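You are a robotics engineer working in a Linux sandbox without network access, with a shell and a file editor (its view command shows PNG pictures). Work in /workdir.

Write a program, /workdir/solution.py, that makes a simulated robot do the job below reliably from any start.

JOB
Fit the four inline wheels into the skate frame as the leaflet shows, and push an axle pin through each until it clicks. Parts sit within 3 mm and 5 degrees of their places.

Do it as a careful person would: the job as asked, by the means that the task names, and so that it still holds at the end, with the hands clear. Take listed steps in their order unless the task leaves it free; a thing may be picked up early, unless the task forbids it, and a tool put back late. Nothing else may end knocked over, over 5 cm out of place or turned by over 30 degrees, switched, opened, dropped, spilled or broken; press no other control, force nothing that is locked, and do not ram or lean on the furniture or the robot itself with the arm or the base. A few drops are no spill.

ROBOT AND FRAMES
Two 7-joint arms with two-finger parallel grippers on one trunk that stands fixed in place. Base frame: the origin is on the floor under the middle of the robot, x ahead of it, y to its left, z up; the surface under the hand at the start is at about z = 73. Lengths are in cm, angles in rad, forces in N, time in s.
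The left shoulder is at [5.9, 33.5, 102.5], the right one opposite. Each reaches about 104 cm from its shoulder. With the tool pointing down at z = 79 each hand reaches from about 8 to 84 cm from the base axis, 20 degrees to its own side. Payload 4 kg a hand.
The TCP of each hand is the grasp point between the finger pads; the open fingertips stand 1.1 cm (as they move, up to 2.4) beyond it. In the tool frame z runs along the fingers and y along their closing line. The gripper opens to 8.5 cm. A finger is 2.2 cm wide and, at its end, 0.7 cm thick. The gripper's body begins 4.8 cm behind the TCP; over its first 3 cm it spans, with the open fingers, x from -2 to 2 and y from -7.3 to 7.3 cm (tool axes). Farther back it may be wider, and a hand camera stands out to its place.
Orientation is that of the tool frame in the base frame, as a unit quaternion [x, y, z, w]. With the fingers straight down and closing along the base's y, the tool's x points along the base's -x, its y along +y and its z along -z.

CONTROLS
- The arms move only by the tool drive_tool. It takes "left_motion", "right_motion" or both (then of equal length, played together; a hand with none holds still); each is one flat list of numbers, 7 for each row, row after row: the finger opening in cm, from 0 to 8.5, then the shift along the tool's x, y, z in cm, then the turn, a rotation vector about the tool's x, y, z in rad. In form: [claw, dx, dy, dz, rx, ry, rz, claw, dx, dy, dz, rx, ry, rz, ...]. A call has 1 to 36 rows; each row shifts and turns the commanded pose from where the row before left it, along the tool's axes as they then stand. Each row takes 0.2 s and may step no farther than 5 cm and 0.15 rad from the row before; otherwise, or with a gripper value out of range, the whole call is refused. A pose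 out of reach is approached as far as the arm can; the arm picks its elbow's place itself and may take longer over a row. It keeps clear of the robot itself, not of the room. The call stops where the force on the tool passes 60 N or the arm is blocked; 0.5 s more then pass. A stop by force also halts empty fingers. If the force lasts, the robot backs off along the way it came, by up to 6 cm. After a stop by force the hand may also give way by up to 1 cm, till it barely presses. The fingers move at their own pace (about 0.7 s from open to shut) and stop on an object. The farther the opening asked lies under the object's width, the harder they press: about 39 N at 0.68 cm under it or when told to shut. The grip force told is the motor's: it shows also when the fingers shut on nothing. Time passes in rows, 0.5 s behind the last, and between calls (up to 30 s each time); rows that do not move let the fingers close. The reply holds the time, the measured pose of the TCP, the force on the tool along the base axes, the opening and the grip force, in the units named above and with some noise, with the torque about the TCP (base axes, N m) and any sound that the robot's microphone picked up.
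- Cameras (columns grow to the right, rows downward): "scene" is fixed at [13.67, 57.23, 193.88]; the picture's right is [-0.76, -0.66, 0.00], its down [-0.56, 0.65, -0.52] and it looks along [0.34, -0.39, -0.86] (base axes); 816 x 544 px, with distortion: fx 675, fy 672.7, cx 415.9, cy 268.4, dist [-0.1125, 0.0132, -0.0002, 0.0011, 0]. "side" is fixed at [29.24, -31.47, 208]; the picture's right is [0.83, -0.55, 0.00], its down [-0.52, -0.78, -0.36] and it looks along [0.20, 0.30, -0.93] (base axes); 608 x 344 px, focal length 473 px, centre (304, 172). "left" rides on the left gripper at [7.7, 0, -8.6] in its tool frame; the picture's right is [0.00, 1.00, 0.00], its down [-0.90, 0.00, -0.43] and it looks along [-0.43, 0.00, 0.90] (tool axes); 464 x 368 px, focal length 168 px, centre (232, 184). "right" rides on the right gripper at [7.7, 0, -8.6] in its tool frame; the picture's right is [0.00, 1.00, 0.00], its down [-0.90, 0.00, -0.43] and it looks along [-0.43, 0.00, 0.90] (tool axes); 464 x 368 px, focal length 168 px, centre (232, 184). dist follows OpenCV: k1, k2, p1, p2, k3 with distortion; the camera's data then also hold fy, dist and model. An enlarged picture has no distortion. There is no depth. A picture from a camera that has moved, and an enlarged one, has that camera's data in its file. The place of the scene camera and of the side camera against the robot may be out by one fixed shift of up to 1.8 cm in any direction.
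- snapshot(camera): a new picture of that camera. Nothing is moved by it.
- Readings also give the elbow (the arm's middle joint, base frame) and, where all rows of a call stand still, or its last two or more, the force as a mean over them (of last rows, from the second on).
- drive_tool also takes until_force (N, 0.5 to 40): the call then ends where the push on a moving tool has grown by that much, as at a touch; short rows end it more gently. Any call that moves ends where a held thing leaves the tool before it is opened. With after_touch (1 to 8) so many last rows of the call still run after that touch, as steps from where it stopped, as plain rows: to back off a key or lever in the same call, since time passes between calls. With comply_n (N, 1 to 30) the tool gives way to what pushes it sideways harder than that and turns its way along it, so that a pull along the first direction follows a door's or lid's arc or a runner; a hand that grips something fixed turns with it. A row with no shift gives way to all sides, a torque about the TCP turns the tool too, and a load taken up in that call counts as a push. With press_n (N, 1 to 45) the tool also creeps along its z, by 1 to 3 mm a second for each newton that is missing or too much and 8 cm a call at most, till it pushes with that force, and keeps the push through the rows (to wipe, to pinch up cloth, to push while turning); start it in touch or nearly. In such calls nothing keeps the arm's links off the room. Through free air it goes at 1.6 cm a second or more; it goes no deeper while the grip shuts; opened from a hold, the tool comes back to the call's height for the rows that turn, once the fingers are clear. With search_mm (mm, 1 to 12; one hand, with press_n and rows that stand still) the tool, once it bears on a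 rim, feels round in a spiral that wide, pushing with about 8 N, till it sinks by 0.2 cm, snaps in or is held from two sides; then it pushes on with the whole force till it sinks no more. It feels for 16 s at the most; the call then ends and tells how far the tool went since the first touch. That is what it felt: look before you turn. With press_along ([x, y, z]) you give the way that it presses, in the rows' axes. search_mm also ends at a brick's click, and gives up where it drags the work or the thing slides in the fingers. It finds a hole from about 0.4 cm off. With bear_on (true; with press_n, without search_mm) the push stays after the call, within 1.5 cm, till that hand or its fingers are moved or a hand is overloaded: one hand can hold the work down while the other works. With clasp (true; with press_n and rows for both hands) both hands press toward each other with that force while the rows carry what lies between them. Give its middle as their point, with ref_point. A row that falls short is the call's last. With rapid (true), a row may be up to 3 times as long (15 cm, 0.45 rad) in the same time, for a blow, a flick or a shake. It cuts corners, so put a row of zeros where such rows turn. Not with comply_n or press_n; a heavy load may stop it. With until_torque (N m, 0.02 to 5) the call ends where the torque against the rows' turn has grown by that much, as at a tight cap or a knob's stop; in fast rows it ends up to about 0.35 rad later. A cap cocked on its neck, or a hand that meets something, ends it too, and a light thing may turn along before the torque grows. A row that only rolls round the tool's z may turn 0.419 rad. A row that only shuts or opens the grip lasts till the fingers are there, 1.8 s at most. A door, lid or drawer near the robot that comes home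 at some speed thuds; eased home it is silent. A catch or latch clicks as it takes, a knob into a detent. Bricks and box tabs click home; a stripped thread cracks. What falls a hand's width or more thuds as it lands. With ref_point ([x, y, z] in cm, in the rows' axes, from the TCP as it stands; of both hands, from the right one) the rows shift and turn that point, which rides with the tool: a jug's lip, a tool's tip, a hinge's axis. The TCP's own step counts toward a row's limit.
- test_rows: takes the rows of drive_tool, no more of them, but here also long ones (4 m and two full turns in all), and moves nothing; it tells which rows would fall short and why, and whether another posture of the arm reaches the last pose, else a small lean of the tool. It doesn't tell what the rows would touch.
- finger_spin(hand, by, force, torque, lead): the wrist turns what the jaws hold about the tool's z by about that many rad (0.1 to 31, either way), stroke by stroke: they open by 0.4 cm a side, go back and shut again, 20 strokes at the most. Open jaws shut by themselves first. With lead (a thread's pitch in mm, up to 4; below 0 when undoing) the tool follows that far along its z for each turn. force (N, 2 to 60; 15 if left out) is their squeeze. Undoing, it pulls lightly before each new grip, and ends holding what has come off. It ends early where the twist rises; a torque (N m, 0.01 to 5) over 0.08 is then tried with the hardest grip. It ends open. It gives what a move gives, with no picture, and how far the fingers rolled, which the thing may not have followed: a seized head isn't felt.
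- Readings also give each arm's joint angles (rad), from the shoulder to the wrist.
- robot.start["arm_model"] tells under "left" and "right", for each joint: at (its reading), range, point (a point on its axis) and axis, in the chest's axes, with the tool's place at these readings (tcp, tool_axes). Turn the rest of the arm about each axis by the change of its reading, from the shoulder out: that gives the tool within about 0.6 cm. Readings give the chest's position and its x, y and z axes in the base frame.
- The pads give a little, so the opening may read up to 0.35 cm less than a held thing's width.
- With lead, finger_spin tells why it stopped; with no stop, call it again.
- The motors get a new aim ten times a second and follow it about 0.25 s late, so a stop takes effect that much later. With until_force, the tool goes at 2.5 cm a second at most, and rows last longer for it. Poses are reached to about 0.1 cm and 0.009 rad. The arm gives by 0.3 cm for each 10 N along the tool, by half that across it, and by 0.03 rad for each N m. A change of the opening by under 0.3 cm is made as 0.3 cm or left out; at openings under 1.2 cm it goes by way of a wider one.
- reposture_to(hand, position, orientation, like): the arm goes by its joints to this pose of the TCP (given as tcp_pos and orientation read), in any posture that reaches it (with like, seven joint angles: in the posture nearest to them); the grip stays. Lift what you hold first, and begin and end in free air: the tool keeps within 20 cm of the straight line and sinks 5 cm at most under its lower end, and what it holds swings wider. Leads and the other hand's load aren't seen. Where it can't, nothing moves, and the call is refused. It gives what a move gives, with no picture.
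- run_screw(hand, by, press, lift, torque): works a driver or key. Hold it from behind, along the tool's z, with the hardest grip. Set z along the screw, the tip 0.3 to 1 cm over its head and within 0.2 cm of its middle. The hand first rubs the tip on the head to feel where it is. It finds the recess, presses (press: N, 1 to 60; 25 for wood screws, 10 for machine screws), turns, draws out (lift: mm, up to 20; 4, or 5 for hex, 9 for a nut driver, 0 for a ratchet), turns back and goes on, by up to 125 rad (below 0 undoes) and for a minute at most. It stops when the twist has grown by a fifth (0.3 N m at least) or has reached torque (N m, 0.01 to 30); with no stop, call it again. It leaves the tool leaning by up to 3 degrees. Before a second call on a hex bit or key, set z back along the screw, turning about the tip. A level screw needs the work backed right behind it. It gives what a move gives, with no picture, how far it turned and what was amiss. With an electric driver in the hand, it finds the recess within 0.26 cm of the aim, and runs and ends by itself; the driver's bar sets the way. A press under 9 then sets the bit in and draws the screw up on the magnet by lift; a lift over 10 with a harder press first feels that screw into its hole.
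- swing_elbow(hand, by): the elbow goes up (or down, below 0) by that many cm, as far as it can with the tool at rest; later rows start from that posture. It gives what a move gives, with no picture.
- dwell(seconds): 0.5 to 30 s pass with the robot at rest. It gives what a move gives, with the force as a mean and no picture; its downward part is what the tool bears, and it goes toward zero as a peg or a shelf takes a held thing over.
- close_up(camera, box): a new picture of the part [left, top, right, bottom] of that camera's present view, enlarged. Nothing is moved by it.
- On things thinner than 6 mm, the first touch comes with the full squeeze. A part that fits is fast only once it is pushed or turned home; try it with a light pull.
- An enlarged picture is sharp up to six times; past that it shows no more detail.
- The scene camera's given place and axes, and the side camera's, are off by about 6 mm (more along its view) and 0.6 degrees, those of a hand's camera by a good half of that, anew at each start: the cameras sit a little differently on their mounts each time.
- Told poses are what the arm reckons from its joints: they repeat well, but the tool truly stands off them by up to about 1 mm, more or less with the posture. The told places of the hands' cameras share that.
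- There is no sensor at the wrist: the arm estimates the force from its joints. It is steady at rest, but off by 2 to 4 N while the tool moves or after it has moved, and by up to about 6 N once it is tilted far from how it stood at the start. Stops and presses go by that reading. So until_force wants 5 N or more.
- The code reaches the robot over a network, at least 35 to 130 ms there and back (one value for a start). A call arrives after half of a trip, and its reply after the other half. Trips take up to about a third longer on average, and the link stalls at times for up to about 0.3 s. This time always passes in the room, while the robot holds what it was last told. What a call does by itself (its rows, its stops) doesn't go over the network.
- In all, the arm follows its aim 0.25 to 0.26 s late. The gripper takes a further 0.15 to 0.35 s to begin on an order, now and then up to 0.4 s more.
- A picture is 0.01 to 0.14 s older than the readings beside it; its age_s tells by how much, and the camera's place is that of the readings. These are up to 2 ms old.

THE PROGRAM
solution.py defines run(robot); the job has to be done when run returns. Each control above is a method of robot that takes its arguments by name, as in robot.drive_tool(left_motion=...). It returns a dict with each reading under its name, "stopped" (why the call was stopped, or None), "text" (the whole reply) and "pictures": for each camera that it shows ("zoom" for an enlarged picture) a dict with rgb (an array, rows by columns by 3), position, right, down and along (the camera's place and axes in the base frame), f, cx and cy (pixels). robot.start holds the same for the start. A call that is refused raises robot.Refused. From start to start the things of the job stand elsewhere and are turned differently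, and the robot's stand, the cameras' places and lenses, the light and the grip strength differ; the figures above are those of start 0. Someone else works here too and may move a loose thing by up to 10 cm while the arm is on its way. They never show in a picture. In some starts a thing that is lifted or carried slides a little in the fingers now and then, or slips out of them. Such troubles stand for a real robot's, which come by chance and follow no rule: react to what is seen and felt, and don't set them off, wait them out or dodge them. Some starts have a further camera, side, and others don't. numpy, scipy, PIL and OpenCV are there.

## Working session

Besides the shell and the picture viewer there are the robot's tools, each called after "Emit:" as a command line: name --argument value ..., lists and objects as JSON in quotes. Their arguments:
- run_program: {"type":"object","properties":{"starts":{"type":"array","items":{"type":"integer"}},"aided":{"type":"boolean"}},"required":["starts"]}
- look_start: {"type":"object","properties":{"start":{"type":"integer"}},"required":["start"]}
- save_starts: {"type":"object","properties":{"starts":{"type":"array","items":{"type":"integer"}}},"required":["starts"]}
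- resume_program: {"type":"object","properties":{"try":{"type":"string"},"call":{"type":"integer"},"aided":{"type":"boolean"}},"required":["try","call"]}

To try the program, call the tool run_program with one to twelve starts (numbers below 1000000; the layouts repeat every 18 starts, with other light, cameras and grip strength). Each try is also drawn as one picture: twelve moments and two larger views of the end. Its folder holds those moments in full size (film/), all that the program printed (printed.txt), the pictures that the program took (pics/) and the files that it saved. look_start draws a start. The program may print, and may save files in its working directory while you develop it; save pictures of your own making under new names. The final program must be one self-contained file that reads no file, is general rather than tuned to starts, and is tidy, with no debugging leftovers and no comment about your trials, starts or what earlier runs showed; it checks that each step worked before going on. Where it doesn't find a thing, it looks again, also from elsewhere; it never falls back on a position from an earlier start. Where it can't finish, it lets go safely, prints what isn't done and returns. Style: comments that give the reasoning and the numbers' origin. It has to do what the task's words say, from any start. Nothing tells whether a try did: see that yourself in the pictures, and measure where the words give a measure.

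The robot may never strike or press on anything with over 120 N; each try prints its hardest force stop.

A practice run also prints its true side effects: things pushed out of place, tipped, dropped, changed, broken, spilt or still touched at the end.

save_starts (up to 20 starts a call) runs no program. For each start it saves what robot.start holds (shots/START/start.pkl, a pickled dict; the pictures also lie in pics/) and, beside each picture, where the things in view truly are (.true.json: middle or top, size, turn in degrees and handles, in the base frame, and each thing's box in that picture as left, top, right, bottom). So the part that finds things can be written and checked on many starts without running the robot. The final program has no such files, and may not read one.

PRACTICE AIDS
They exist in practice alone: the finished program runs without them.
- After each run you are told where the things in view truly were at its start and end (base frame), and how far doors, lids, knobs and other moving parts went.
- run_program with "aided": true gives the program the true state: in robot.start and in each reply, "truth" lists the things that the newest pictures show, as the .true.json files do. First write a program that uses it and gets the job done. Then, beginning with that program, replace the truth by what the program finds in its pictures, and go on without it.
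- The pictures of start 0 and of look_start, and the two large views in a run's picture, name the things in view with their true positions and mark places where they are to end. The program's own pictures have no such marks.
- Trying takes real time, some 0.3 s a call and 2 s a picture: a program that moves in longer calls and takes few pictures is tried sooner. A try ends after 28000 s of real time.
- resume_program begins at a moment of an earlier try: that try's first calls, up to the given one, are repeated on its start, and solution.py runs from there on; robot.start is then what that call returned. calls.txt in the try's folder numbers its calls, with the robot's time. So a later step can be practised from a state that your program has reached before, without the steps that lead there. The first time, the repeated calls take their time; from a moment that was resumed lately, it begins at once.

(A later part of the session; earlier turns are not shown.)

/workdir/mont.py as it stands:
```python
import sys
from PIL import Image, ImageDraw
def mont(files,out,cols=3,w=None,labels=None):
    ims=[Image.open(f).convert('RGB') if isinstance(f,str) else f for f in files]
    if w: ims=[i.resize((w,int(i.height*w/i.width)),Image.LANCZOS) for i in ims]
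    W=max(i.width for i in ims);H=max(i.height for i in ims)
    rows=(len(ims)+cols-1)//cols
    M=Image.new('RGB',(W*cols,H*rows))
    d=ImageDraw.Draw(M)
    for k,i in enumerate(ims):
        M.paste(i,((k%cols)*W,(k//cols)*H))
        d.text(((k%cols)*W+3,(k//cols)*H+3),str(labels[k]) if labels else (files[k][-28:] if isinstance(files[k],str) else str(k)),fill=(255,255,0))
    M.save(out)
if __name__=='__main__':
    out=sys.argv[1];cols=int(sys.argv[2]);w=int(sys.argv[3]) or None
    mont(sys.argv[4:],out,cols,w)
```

```bash
cd /workdir && python3 rp.py 4 -p | cut -c1-200 | head -120
```

```text
== survey () #0 t0
  #4 calibrate [-0.21  0.05 -0.17] sup 0.91
  #10 calibrate [-0.11 -0.1  -0.02] sup 0.94
  #13 find_leaflet [80.4  1.2 73. ] -1 2.59
  #13 fit_wheel orange [63.03 38.97 77.37] [153.  -1.] sup 0.66 | err [ 0.03 -0.73 -0.03] -13.0 tilt 90
  #13 fit_wheel orange [51.19 31.9  77.43] [166.1  -0.2] sup 0.91 | err [ 0.09 -0.1   0.03] 0.1 tilt 90
  #13 fit_wheel teal [60.6  29.62 77.38] [168.6   0.3] sup 0.66 | err [ 0.2   0.02 -0.02] 2.6 tilt 90
  #13 fit_wheel teal [53.71 41.91 77.37] [165.   -0.1] sup 0.96 | err [ 0.01 -0.09 -0.03] -1.0 tilt 90
  #14 fit_pin [52.13 -9.41 75.24] [-1.5  1.2] sup 0.74 | err [-0.03  0.16 -0.03] -0.5 rise 1.2 tilt 90
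  #14 fit_pin [ 52.05 -14.22  75.24] [-1.8  1. ] sup 0.86 | err [-0.01  0.14 -0.04] -0.8 rise 1.0 tilt 90
  #14 fit_pin [ 51.97 -19.04  75.23] [-1.9  1.2] sup 0.81 | err [-0.09  0.13 -0.05] -0.9 rise 1.2 tilt 90
  #14 fit_pin [ 51.9  -23.86  75.22] [-2.2  1.5] sup 0.82 | err [-0.05  0.1  -0.05] -1.2 rise 1.5 tilt 90
  #14 fit_frame [55.7   6.7  80.59] 9.6 sup 0.91 moved [ 0.1  -0.12 -0.01] | err [ 0.1  -0.02] -0.4 label ok
  #14 fit_frame [54.79 11.39 80.6 ] 9.7 sup 0.00 moved [0. 0. 0.] | err [-0.01  4.76] -0.3 label ok
== find_label () #14 t4.7
  #18 style [180. 859.] span 68.9 twist 2.49
  #19 fit_frame [55.54  6.71 80.64] 9.5 sup 1.00 moved [-0.15  0.04  0.05] | err [-0.06  0.02] -0.5 label ok
  #20 label_contrast 0.52 truth [np.False_]
== mount_wheel (-11.25, 'orange') #20 t14.2
  #22 style [180.   0.] span 61.3 twist 1.19
  #23 fit_wheel orange [62.97 39.74 77.37] [166.    0.4] sup 0.97 | err [-0.03  0.04 -0.03] -0.0 tilt 90
  #26 fit_wheel orange [62.97 39.69 77.37] [166.5   1.3] sup 0.95 | err [-0.03 -0.01 -0.03] 0.5 tilt 90
  #28 t27.2 left [62.96, 39.74, 81.22] F[-0.2, -0.7, -0.8] o5.03 g0.1 rows10 8  
  #32 style [180.   0.] span 52.7 twist 1.16
  #33 fit_frame [55.73  6.72 80.62] 9.5 sup 0.84 moved [ 0.18 -0.02 -0.02] | err [ 0.13 -0.  ] -0.5 label ok
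  #35 fit_frame [55.71  6.75 80.62] 9.5 sup 0.58 moved [-0.02  0.03 -0.  ] | err [0.12 0.03] -0.5 label ok
  #36 fit_wheel orange [ 0.04 -0.    4.57] [89.9 -0. ] sup 0.97 | err [-0.05 -0.02  0.02] 0.5 tilt 90
  #38 t42.2 left [44.7, 4.9, 85.29] F[-1.1, -1.3, 1.6] o2.41 g34.8 rows17 8  
  #41 fit_frame [55.7   6.74 80.63] 9.7 sup 0.73 moved [-0.01 -0.01  0.02] | err [0.11 0.02] -0.3 label ok
  #42 fit_wheel orange [-0.    0.06  0.02] [ 0.  -0.2] sup 0.99 | err [0.05 0.04 0.05] -0.3 tilt 90
== mount_wheel (11.25, 'orange') #42 t45.0
  #44 style [180.   0.] span 50.2 twist 1.54
  #45 fit_wheel orange [51.08 32.   77.46] [166.    0.2] sup 0.99 | err [-0.02 -0.    0.06] -0.0 tilt 90
  #49 fit_wheel orange [51.11 31.97 77.45] [166.2   1.2] sup 0.97 | err [ 0.01 -0.03  0.05] 0.2 tilt 90
  #52 t59.1 left [51.1, 31.88, 81.29] F[0.1, -1.7, -2.0] o5.03 g0.2 rows10 8  
  #56 style [180.   0.] span 69.3 twist 0.74
  #57 fit_frame [55.65  6.69 80.59] 9.6 sup 0.67 moved [-0.06 -0.04 -0.05] | err [ 0.05 -0.02] -0.4 label ok
  #59 fit_frame [55.66  6.72 80.58] 9.6 sup 0.58 moved [ 0.01  0.03 -0.  ] | err [0.06 0.01] -0.4 label ok
  #60 fit_wheel orange [-0.14  0.01  4.6 ] [89.7 -0.5] sup 0.97 | err [-0.02  0.01 -0.08] 0.3 tilt 90
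  #63 t74.4 left [66.61, 8.56, 85.16] F[-0.2, -1.2, -1.0] o2.41 g35.0 rows17 8  
  #66 fit_frame [55.65  6.7  80.58] 9.6 sup 0.42 moved [-0.01 -0.02  0.  ] | err [ 0.05 -0.01] -0.4 label ok
  #67 fit_frame [55.63  6.69 80.58] 9.6 sup 0.33 moved [ 0.16  0.04 -0.02] | err [ 0.03 -0.01] -0.4 label ok
  #67 fit_frame [54.45 13.58 80.6 ] 9.7 sup 0.33 moved [0.13 0.05 0.  ] | err [0.02 6.98] -0.3 label ok
  #67 fit_frame [61.39  7.66 80.58] 9.6 sup 0.00 moved [-0.    0.05 -0.02] | err [ 5.87 -0.02] -0.4 label ok
  #67 fit_frame [60.23 14.57 80.6 ] 9.7 sup 0.00 moved [-0.    0.07  0.  ] | err [5.89 6.98] -0.3 label ok
  #67 fit_frame [56.82 -0.24 80.6 ] 9.7 sup 0.33 moved [ 0.14 -0.05  0.  ] | err [ 0.03 -7.05] -0.3 label ok
  #67 fit_frame [55.63  6.69 80.58] 9.6 sup 0.33 moved [ 0.15 -0.06 -0.02] | err [ 0.03 -0.01] -0.4 label ok
  #67 fit_frame [62.55  0.74 80.6 ] 9.7 sup 0.00 moved [-0.   -0.07  0.  ] | err [ 5.85 -7.05] -0.3 label ok
  #67 fit_frame [61.35  7.66 80.58] 9.6 sup 0.00 moved [-0.   -0.08 -0.02] | err [ 5.83 -0.01] -0.4 label ok
  #70 fit_frame [55.7   6.77 80.59] 9.6 sup 0.98 moved [ 0.11 -0.05 -0.01] | err [0.11 0.05] -0.4 label ok
  #70 fit_frame [54.81 11.46 80.6 ] 9.4 sup 0.00 moved [0. 0. 0.] | err [0.   4.83] -0.6 label ok
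  #71 fit_wheel orange [-0.31 -0.29 -0.37] [1.1 0.3] sup 0.60 | err [ 0.43 -0.11 -0.38] 0.6 tilt 90
the orange wheel is not seen in its slot
== mount_wheel (-3.75, 'teal') #71 t81.0
  #73 style [180.   0.] span 59.0 twist 1.59
  #74 fit_wheel teal [60.39 29.66 77.41] [166.    0.4] sup 1.00 | err [-0.01  0.06  0.01] -0.0 tilt 90
  #77 fit_wheel teal [60.4  29.64 77.41] [166.    0.4] sup 0.94 | err [-0.    0.04  0.01] -0.0 tilt 90
  #79 t93.4 left [60.39, 29.57, 81.24] F[-1.0, -2.7, -0.7] o5.03 g0.0 rows10 8  
  #83 style [180.   0.] span 57.8 twist 1.03
  #84 fit_frame [55.68  6.75 80.6 ] 9.7 sup 0.94 moved [-0.03 -0.01  0.01] | err [0.09 0.04] -0.3 label ok
  #86 fit_frame [55.63  6.73 80.6 ] 9.6 sup 0.93 moved [-0.05 -0.02  0.  ] | err [0.03 0.02] -0.4 label ok
  #87 fit_wheel teal [-0.06  0.05  3.89] [89.9 -1.4] sup 0.74 | err [0.03 0.03 0.01] 0.8 tilt 89
  #91 t109.8 left [51.87, 6.07, 84.52] F[0.0, -5.6, -0.7] o2.41 g34.5 rows17 8  
  #94 fit_frame [55.65  6.74 80.62] 9.6 sup 0.67 moved [0.02 0.01 0.02] | err [0.06 0.03] -0.4 label ok
  #95 fit_wheel teal [0.1  0.21 0.23] [0.1 2. ] sup 0.72 | err [-0.17  0.08  0.25] -0.3 tilt 90
== mount_wheel (3.75, 'teal') #95 t112.8
  #97 style [180.   0.] span 53.1 twist 1.31
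  #98 fit_wheel teal [53.63 42.12 77.39] [165.6  -0.4] sup 1.00 | err [ 0.03  0.02 -0.01] -0.4 tilt 90
  #101 fit_wheel teal [53.64 42.08 77.38] [165.9   0.3] sup 0.95 | err [ 0.04 -0.02 -0.02] -0.1 tilt 90
  #103 t125.0 left [53.69, 42.11, 81.24] F[-1.1, -0.9, -0.9] o5.03 g0.0 rows10 8  
  #107 style [180.   0.] span 63.3 twist 0.90
  #108 fit_frame [55.67  6.72 80.58] 9.6 sup 0.76 moved [ 0.01 -0.02 -0.03] | err [0.07 0.01] -0.4 label ok
  #110 fit_frame [55.63  6.71 80.59] 9.6 sup 1.00 moved [-0.04 -0.01  0.  ] | err [0.03 0.  ] -0.4 label ok
  #111 fit_wheel teal [0.03 0.03 3.86] [89.9 -1.2] sup 0.79 | err [-0.05 -0.    0.02] -0.2 tilt 89
  #113 t139.6 left [59.39, 7.33, 84.5] F[0.0, -1.8, -0.1] o2.41 g34.3 rows17 8  
  #116 fit_frame [55.67  6.7  80.6 ] 9.6 sup 0.65 moved [ 0.03 -0.02  0.01] | err [ 0.07 -0.01] -0.4 label ok
  #117 fit_wheel teal [-0.01  0.25  0.33] [ 0.5 -0.5] sup 0.68 | err [-0.18 -0.13  0.33] 0.1 tilt 90
the teal wheel is not seen in its slot
== mount_pin (-11.25,) #117 t142.6
  #121 style [] span 53.5 twist 5.59
  #122 fit_pin [52.08 -9.47 75.34] [-1.1  1.7] sup 0.87 | err [-0.07  0.11  0.08] -0.1 rise 1.7 tilt 90
  #124 fit_pin [52.03 -9.49 75.37] [-1.  2.] sup 0.93 | err [-0.12  0.09  0.11] -0.0 rise 2.0 tilt 90
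  #126 t158.8 right [50.85, -9.53, 76.76] F[-0.4, 2.9, 0.2] o3.63 g0.0 rows10 8  
  #130 style [0.] span 60.9 twist 4.03
  #131 fit_frame [55.52  6.79 80.68] 9.4 sup 0.94 moved [-0.13  0.12  0.08] | err [-0.06  0.1 ] -0.6 label ok
  #134 fit_pin [-1.26 -0.02  1.5 ] [179.2  -2.1] sup 0.83 | err [-0.17 -0.11 -0.05] 0.4 rise 2.1 tilt 90
  #134 fit_ring [0.01 0.14 0.1 ] sup 1.00
  #136 t172.4 right [43.59, 9.86, 82.3] F[-1.4, 2.5, 1.2] o1.59 g35.0 rows8 8 stopped in row 8 (right hand): the force on the tool changed by as much as was asked; the commanded pose now lies on the r
  #140 style [0. 0.] span 57.5 twist 5.45
  #141 fit_frame [55.61  6.8  80.65] 9.5 sup 0.88 moved [ 0.09 -0.01 -0.03] | err [0.03 0.1 ] -0.5 label ok
  #142 gap 2.25
  #145 t185.6 right [44.26, 6.76, 81.33] F[-0.5, 2.4, 2.5] o8.51 g0.1 rows13 8  
  #151 fit_frame [55.57  6.78 80.67] 9.5 sup 0.80 moved [-0.04 -0.01  0.02] | err [-0.02  0.08] -0.5 label ok
  #152 gap 0.22
Trouble: the pin has not clicked home.
== mount_pin (-11.25,) #152 t197.1
  #154 style [0. 0.] span 57.5 twist 5.45
  #155 fit_frame [55.64  6.79 80.65] 9.6 sup 0.92 moved [ 0.08 -0.01 -0.02] | err [0.05 0.08] -0.4 label ok
  #156 gap 0.2
  #158 t204.1 right [44.45, 5.69, 81.82] F[-0.1, 0.4, 0.8] o6.33 g0.1 rows13 8  
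  #164 fit_frame [55.59  6.81 80.68] 9.6 sup 0.85 moved [-0.05  0.03  0.03] | err [0.01 0.11] -0.4 label ok
  #165 gap 0.21
Trouble: the pin has not clicked home.
== mount_pin (-11.25,) #165 t215.5
  #167 style [0. 0.] span 57.5 twist 5.46
  #168 fit_frame [55.57  6.81 80.66] 9.6 sup 0.88 moved [-0.02 -0.   -0.02] | err [-0.01  0.11] -0.4 label ok
  #169 gap 0.18
  #172 t223.8 right [44.32, 5.67, 81.8] F[0.2, 0.8, 1.4] o6.33 g0.0 rows13 8  
  #178 fit_frame [55.58  6.77 80.67] 9.5 sup 0.81 moved [ 0.01 -0.04  0.01] | err [-0.01  0.07] -0.5 label ok
  #179 gap 0.22
Trouble: the pin has not clicked home.
== mount_pin (-11.25,) #179 t233.8
  #181 style [0. 0.] span 57.5 twist 5.44
  #182 fit_frame [55.6   6.77 80.66] 9.6 sup 0.88 moved [ 0.02 -0.   -0.01] | err [0.01 0.07] -0.4 label ok
  #183 gap 0.19
  #185 t240.7 right [44.45, 5.62, 81.86] F[1.5, 0.6, 1.6] o6.33 g0.1 rows13 8  
  #191 fit_frame [55.58  6.79 80.67] 9.5 sup 0.85 moved [-0.02  0.02  0.01] | err [-0.    0.09] -0.5 label ok
  #192 gap 0.15
Trouble: the pin has not clicked home.
== mount_pin (-11.25,) #192 t252.0
```

```bash
cd /workdir && for s in 1 2 4; do python3 rp.py $s -m -q | sed -n '/mount_pin/,$p' | sed -n '14,40p' | cut -c1-170; echo; done; python3 - <<'E'
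import pickle
start,log=pickle.load(open('runs/018_start1/log.pkl','rb'))
for k in (156,157,158):
    print(log[k-1][0], log[k-1][2].get('text'))
for k in (151,152,161):
    print([ (t['name'],t['centre'],t['yaw']) for t in log[k-1][2]['truth'] if 'pin' in t['name'] or 'frame' in t['name']])
print(log[160][2]['truth'])
E
```

```text
  #145 t182.5 right [58.29, -18.14, 82.32] F[-0.6, -1.3, 0.0] o1.6 g35.7 rows3   
  #146 t184.6 right [59.76, -16.46, 82.27] F[-5.4, -4.6, -0.1] o1.6 g36.1 rows8 8  
  #147 t186.6 right [59.76, -16.46, 82.27] F[-1.8, -1.5, -0.3] o3.63 g0.1 rows2   
  #148 t188.1 right [59.9, -16.26, 87.95] F[-0.6, -0.9, -1.5] o3.63 g0.2 rows5   
  #150 t191.7 right [61.85, -13.95, 87.98] F[-0.2, -0.1, 0.5] o8.5 g0.1 rows15   
  #152 gap 1.9
  #153 t193.6 right [61.65, -14.16, 85.34] F[0.2, -1.2, 0.9] o8.03 g0.1 rows5   
  #154 t196.7 right [61.69, -14.15, 81.38] F[-1.6, -0.5, 0.2] o8.03 g0.0 rows13 8  
  #155 t197.9 right [61.7, -14.16, 81.37] F[-1.6, -0.5, 0.2] o6.83 g0.0 rows2   
  #156 t202.0 right [62.29, -13.46, 81.74] F[-3.0, -1.6, -0.5] o4.68 g19.6 rows12   
  #157 t203.2 right [62.31, -13.44, 81.75] F[-2.1, -1.1, 0.0] o4.68 g34.4 rows2   
  #158 t205.3 right [62.31, -13.44, 81.78] F[-1.1, -1.7, 0.4] o7.18 g0.0 rows2   
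  #159 t207.0 right [62.33, -13.42, 88.0] F[0.0, -0.1, -1.8] o7.18 g0.0 rows6   
  #161 gap 0.13
Trouble: the pin has not clicked home.
== mount_pin (-11.25,) #161 t207.0
  #163 t208.4 right [61.81, -13.92, 88.01] F[-0.2, -1.2, -0.5] o8.5 g0.1 rows3   
  #165 gap 0.17
  #166 t210.2 right [62.22, -13.49, 85.78] F[-0.7, -0.8, -0.6] o6.32 g0.1 rows5   
  #167 t213.3 right [62.25, -13.43, 81.83] F[0.5, -1.1, -0.7] o6.32 g0.1 rows13 8  
  #168 t214.5 right [62.25, -13.43, 81.83] F[0.4, -1.2, -0.7] o5.11 g0.1 rows2   
  #169 t218.3 right [62.28, -13.4, 81.86] F[0.6, -1.1, -1.1] o4.68 g21.0 rows12   
  #170 t219.2 right [62.28, -13.4, 81.86] F[0.5, -1.1, -1.1] o4.68 g35.2 rows2   
  #171 t220.8 right [62.28, -13.39, 81.85] F[0.7, -1.2, -1.4] o7.1 g0.2 rows2   
  #172 t222.5 right [62.25, -13.37, 88.14] F[-1.2, -1.7, -2.6] o7.1 g0.0 rows6   
  #174 gap 0.14
Trouble: the pin has not clicked home.

  #134 t166.0 right [68.01, 12.72, 82.29] F[-1.8, 1.1, 1.1] o1.59 g38.7 rows3   
  #135 t167.2 right [67.79, 12.77, 82.29] F[-1.8, -0.2, 1.3] o1.59 g38.4 rows3   
  #136 t169.3 right [65.99, 13.12, 82.32] F[0.4, 0.1, -0.5] o1.56 g38.6 rows8 8 stopped in row 8 (right hand): the force on the tool changed by as much as was asked; the 
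  #137 t170.7 right [66.01, 13.09, 82.31] F[-0.2, -0.3, -0.2] o3.6 g0.1 rows2   
  #138 t172.2 right [66.0, 13.11, 88.0] F[-0.9, 0.5, 1.0] o3.6 g0.2 rows5   
  #140 t175.9 right [62.65, 14.16, 88.02] F[-0.3, 0.9, 0.5] o8.52 g0.1 rows15   
  #142 gap 2.33
  #143 t177.7 right [62.99, 14.15, 85.09] F[-0.7, 0.7, 2.5] o8.52 g0.1 rows5   
  #144 t180.8 right [63.01, 14.16, 81.12] F[-0.9, 0.7, 1.9] o8.52 g0.1 rows13 8  
  #145 t182.2 right [63.01, 14.16, 81.12] F[-0.9, 0.6, 1.7] o7.23 g0.1 rows2   
  #146 t185.5 right [61.85, 14.31, 81.53] F[0.5, 3.5, -0.3] o4.65 g22.8 rows12   
  #147 t186.5 right [61.82, 14.31, 81.54] F[-0.9, 2.9, -0.3] o4.68 g37.5 rows2   
  #148 t187.8 right [61.85, 14.22, 81.64] F[-0.5, 0.1, 0.8] o7.17 g0.1 rows2   
  #149 t189.6 right [61.88, 14.27, 87.94] F[-0.1, 0.8, 0.4] o7.17 g0.2 rows6   
  #151 gap 0.19
Trouble: the pin has not clicked home.
== mount_pin (-11.25,) #151 t189.6
  #153 t191.0 right [62.64, 14.18, 87.93] F[-0.7, -0.1, -0.2] o8.52 g0.0 rows3   
  #155 gap 0.17
  #156 t192.9 right [62.02, 14.22, 85.65] F[-1.3, 0.2, 1.4] o6.33 g0.0 rows5   
  #157 t194.0 right [61.9, 14.27, 85.59] F[-0.9, 0.3, 1.0] o6.33 g0.1 rows3   
  #158 t197.2 right [61.87, 14.29, 81.6] F[-1.3, 0.1, 1.0] o6.33 g0.1 rows13 8  
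  #159 t198.7 right [61.87, 14.3, 81.6] F[-1.5, 0.1, 1.1] o5.13 g0.1 rows2   
  #160 t202.6 right [61.83, 14.31, 81.58] F[-0.9, 0.7, 0.3] o4.68 g22.8 rows12   
  #161 t203.6 right [61.83, 14.31, 81.58] F[-1.0, 0.8, -2.2] o4.68 g37.9 rows2   
  #162 t205.7 right [61.83, 14.31, 81.63] F[0.5, 0.1, 1.5] o7.17 g0.1 rows2   
  #163 t207.4 right [61.81, 14.35, 87.96] F[-0.3, 1.3, 1.0] o7.17 g0.0 rows6   

  #137 t173.8 right [43.59, 9.86, 82.3] F[-1.6, 1.9, 1.5] o3.63 g0.0 rows2   
  #138 t175.4 right [43.54, 9.8, 88.04] F[-0.9, 0.1, 1.9] o3.63 g0.0 rows5   
  #140 t179.2 right [44.16, 6.23, 88.03] F[0.5, 0.8, 1.0] o8.51 g0.1 rows15   
  #142 gap 2.25
  #143 t181.1 right [44.17, 6.59, 85.37] F[0.0, -0.1, -0.7] o8.51 g0.1 rows5   
  #144 t182.3 right [44.26, 6.7, 85.29] F[-2.0, 1.2, 0.4] o8.51 g0.0 rows3   
  #145 t185.6 right [44.26, 6.76, 81.33] F[-0.5, 2.4, 2.5] o8.51 g0.1 rows13 8  
  #146 t187.0 right [44.26, 6.76, 81.33] F[-0.5, 2.5, 2.6] o7.1 g0.2 rows2   
  #147 t191.6 right [44.49, 5.61, 81.79] F[0.0, 2.1, -2.3] o4.66 g20.8 rows12   
  #148 t193.1 right [44.49, 5.59, 81.8] F[-0.4, 1.4, -2.8] o4.66 g33.8 rows2   
  #149 t195.3 right [44.42, 5.59, 81.86] F[-0.2, 1.8, -0.1] o7.07 g0.1 rows2   
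  #150 t197.1 right [44.48, 5.62, 88.0] F[-0.4, 1.5, 0.4] o7.07 g0.1 rows6   
  #152 gap 0.22
Trouble: the pin has not clicked home.
== mount_pin (-11.25,) #152 t197.1
  #154 t198.9 right [44.25, 6.31, 87.99] F[-0.2, -2.1, 0.2] o8.51 g0.0 rows3   
  #156 gap 0.2
  #157 t200.9 right [44.46, 5.69, 85.8] F[0.4, 3.1, 2.1] o6.33 g0.2 rows5   
  #158 t204.1 right [44.45, 5.69, 81.82] F[-0.1, 0.4, 0.8] o6.33 g0.1 rows13 8  
  #159 t205.5 right [44.45, 5.69, 81.83] F[0.0, 0.3, 0.6] o5.11 g0.1 rows2   
  #160 t209.9 right [44.47, 5.59, 81.87] F[0.5, 1.8, -2.6] o4.66 g20.3 rows12   
  #161 t211.4 right [44.47, 5.59, 81.87] F[-0.1, 1.3, -3.1] o4.66 g34.1 rows2   
  #162 t213.7 right [44.48, 5.6, 81.92] F[0.2, 3.9, 1.0] o7.07 g0.0 rows2   
  #163 t215.5 right [44.5, 5.6, 88.07] F[1.6, 0.6, 0.9] o7.07 g0.1 rows6   
  #165 gap 0.21
Trouble: the pin has not clicked home.
== mount_pin (-11.25,) #165 t215.5

drive_tool t: 202.0
left_tcp_pos: [35.14, 49.99, 101.9]
left_orientation: [0.974, 0.226, 0.002, 0.001]
left_contact_force: [1.5, -0.6, -1.0]
left_wrist_torque: [0.15, 0.25, 0.12]
left_opening: 5.03
left_grasp_force: 0.1
left_joint angles: [-0.295, 0.099, 0.265, 1.848, -0.03, 1.194, 0.113]
left_elbow: [10.0, 34.78, 144.3]
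right_tcp_pos: [62.29, -13.46, 81.74]
right_orientation: [0.937, -0.349, 0.001, -0.002]
right_contact_force: [-3.0, -1.6, -0.5]
right_wrist_torque: [0.15, -0.67, -0.08]
right_opening: 4.68
right_grasp_force: 19.6
right_joint angles: [0.344, 0.887, 0.026, 1.232, -0.028, 1.018, -1.026]
right_elbow: [36.89, -22.49, 129.09]
right joints allow a turn about the tool's z of: [2.618, -4.712]
chest position: [0.02, -0.0, 102.48]
chest axes: [[1.0, 0.0, -0.0001], [0.0, 1.0, 0.0], [0.0001, 0.0, 1.0]]
drive_tool t: 203.2
left_tcp_pos: [35.14, 49.99, 101.9]
left_orientation: [0.974, 0.226, 0.002, 0.001]
left_contact_force: [1.4, -0.6, -1.1]
left_mean force: [1.58, -0.59, -1.08]
left_wrist_torque: [0.14, 0.25, 0.12]
left_opening: 5.03
left_grasp_force: 0.1
left_joint angles: [-0.295, 0.099, 0.265, 1.848, -0.03, 1.194, 0.113]
left_elbow: [10.0, 34.78, 144.3]
right_tcp_pos: [62.31, -13.44, 81.75]
right_orientation: [0.937, -0.349, 0.0, -0.001]
right_contact_force: [-2.1, -1.1, 0.0]
right_mean force: [-2.49, -1.49, -0.06]
right_wrist_torque: [0.08, -0.56, -0.06]
right_opening: 4.68
right_grasp_force: 34.4
right_joint angles: [0.346, 0.888, 0.028, 1.229, -0.026, 1.023, -1.028]
right_elbow: [36.9, -22.4, 129.01]
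right joints allow a turn about the tool's z of: [2.618, -4.712]
chest position: [0.02, -0.0, 102.48]
chest axes: [[1.0, 0.0, -0.0001], [0.0, 1.0, 0.0], [0.0001, 0.0, 1.0]]
drive_tool t: 205.3
left_tcp_pos: [35.13, 49.99, 101.9]
left_orientation: [0.974, 0.226, 0.002, 0.001]
left_contact_force: [1.5, -0.6, -1.1]
left_mean force: [1.55, -0.62, -1.09]
left_wrist_torque: [0.15, 0.25, 0.12]
left_opening: 5.03
left_grasp_force: 0.1
left_joint angles: [-0.295, 0.099, 0.265, 1.848, -0.03, 1.194, 0.113]
left_elbow: [10.0, 34.78, 144.3]
right_tcp_pos: [62.31, -13.44, 81.78]
right_orientation: [0.937, -0.349, 0.0, -0.001]
right_contact_force: [-1.1, -1.7, 0.4]
right_mean force: [-1.73, -1.52, -0.46]
right_wrist_torque: [0.04, -0.21, -0.01]
right_opening: 7.18
right_grasp_force: 0.0
right_joint angles: [0.346, 0.888, 0.028, 1.227, -0.026, 1.025, -1.028]
right_elbow: [36.9, -22.4, 129.01]
right joints allow a turn about the tool's z of: [2.618, -4.712]
chest position: [0.01, -0.0, 102.48]
chest axes: [[1.0, 0.0, 0.0], [0.0, 1.0, 0.0], [0.0, 0.0, 1.0]]
[('skate frame', [54.2, -5.6, 77.4], -41.0), ('axle pin', [48.5, -22.1, 75.3], -57.0), ('axle pin', [51.1, -26.1, 75.3], -57.0), ('axle pin', [53.7, -30.2, 75.3], -57.0), ('axle pin', [61.2, -14.7, 80.7], -40.0), ('axle pin board', [51.4, -28.8, 74.2], -57.0)]
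[('skate frame', [54.2, -5.6, 77.4], -41.0), ('axle pin', [48.5, -22.1, 75.3], -57.0), ('axle pin', [51.1, -26.1, 75.3], -57.0), ('axle pin', [53.7, -30.2, 75.3], -57.0), ('axle pin', [61.2, -14.7, 80.7], -40.0), ('axle pin board', [51.4, -28.8, 74.2], -57.0)]
[('skate frame', [54.2, -5.6, 77.4], -41.0), ('axle pin', [48.5, -22.1, 75.3], -57.0), ('axle pin', [51.1, -26.1, 75.3], -57.0), ('axle pin', [53.7, -30.2, 75.3], -57.0), ('axle pin', [62.3, -13.5, 80.7], -40.0), ('axle pin board', [51.4, -28.8, 74.2], -57.0)]
[{'name': 'skate frame', 'centre': [54.2, -5.6, 77.4], 'size': [27.6, 9.0, 8.8], 'yaw': -41.0, 'tilt': 0, 'foot_top_z': [73.0, 81.7]}, {'name': 'orange inline wheel', 'centre': [62.7, -12.9, 80.6], 'size': [7.0, 7.0, 2.4], 'yaw': -41.0, 'tilt': 90, 'foot_top_z': [76.3, 84.9]}, {'name': 'teal inline wheel', 'centre': [51.4, -3.2, 80.6], 'size': [7.0, 7.0, 2.4], 'yaw': -41.0, 'tilt': 90, 'foot_top_z': [77.0, 84.2]}, {'name': 'teal inline wheel', 'centre': [57.0, -8.1, 80.6], 'size': [7.0, 7.0, 2.4], 'yaw': -41.0, 'tilt': 90, 'foot_top_z': [77.1, 84.1]}, {'name': 'orange inline wheel', 'centre': [45.7, 1.7, 80.6], 'size': [7.0, 7.0, 2.4], 'yaw': -41.0, 'tilt': 90, 'foot_top_z': [77.1, 84.1]}, {'name': 'axle pin', 'centre': [48.5, -22.1, 75.3], 'size': [1.6, 1.6, 4.7], 'yaw': -57.0, 'tilt': 90, 'foot_top_z': [74.5, 76.1]}, {'name': 'axle pin', 'centre': [51.1, -26.1, 75.3], 'size': [1.6, 1.6, 4.7], 'yaw': -57.0, 'tilt': 90, 'foot_top_z': [74.5, 76.1]}, {'name': 'axle pin', 'centre': [53.7, -30.2, 75.3], 'size': [1.6, 1.6, 4.7], 'yaw': -57.0, 'tilt': 90, 'foot_top_z': [74.5, 76.1]}, {'name': 'axle pin', 'centre': [62.3, -13.5, 80.7], 'size': [1.6, 1.6, 4.7], 'yaw': -40.0, 'tilt': 90, 'foot_top_z': [79.9, 81.5]}, {'name': 'axle pin board', 'centre': [51.4, -28.8, 74.2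], 'size': [20.0, 10.0, 2.4], 'yaw': -57.0, 'tilt': 0, 'foot_top_z': [73.0, 75.4]}, {'name': 'skate leaflet', 'centre': [93.0, 2.4, 86.3], 'size': [42.0, 19.3, 26.5], 'yaw': -74.0, 'tilt': 0, 'foot_top_z': [73.0, 99.5]}, {'name': 'skate wheel board', 'centre': [53.0, 33.3, 74.1], 'size': [20.0, 18.0, 2.2], 'yaw': -74.0, 'tilt': 0, 'foot_top_z': [73.0, 75.2]}]
```

```bash
cd /workdir && ls runs; grep -il "snap" runs/*/printed.txt; for f in $(grep -il "snap" runs/*/printed.txt); do echo "== $f"; grep -n -B8 -A2 -i "snap" $f | cut -c1-220 | head -90; done
```

```text
002_start0
003_start9
004_start9
005_start9
006_start9
007_start9
008_start9
009_start9
010_start9
011_start9
012_start1
012_start13
012_start3
013_start12
014_start12
015_start1
015_start9
016_start1
016_start9
017_start1
017_start9
018_start1
018_start2
018_start4
runs/011_start9/printed.txt
== runs/011_start9/printed.txt
19-    [('skate fr', [60.5, 9.5, 77.4], 82.0, 0), ('axle pin', [59.8, -1.7, 80.6], 83.0, 91)]
20-right t 133.2 to [59.75 -0.31 81.8 ] err [ 0.01 -0.06  0.14] rot [-0.0028  0.0002 -0.0019] F [7.4, -4.6, 6.5] open 4.71 15.7 stop None []
21-    [('skate fr', [60.5, 9.5, 77.4], 82.0, 0), ('axle pin', [59.6, -1.7, 80.6], 83.0, 91)]
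22-right t 134.6 to [59.75 -0.31 81.8 ] err [-0.01 -0.05  0.15] rot [-0.0056  0.0004 -0.0019] F [5.9, -5.9, 10.1] open 4.67 28.7 stop None []
23-    [('skate fr', [60.5, 9.5, 77.4], 82.0, 0), ('axle pin', [59.6, -1.7, 80.6], 83.0, 91)]
24-right t 136.1 to [59.75 -0.31 81.8 ] err [-0.02 -0.05  0.15] rot [-0.0056  0.0004 -0.0019] F [5.4, -6.4, 11.5] open 4.64 28.5 stop None []
25-    [('skate fr', [60.5, 9.5, 77.4], 82.0, 0), ('axle pin', [59.6, -1.7, 80.6], 83.0, 91)]
26-c 4.24 times; it has an f, cx and cy of its own [np.float64(168.46204249065235), np.float64(176.63520914958508), np.float64(277.9956173388576), np.float64(263.16673327966726)] 712.2
27:   EXTRA ['heard: snap'] ["right joints allow a turn about the tool's z of", 'heard']
28-right t 137.9 to [59.73 -0.36 81.95] err [-0.04  0.01 -0.02] rot [0. 0. 0.] F [0.9, -0.8, 0.1] open 7.05 0.1 stop None []
29-right t 139.1 to [59.9  -0.33 90.6 ] err [-0.38  0.4  -0.73] rot [0.0091 0.0078 0.0065] F [1.2, -0.9, -0.5] open 7.05 0.0 stop None []
```

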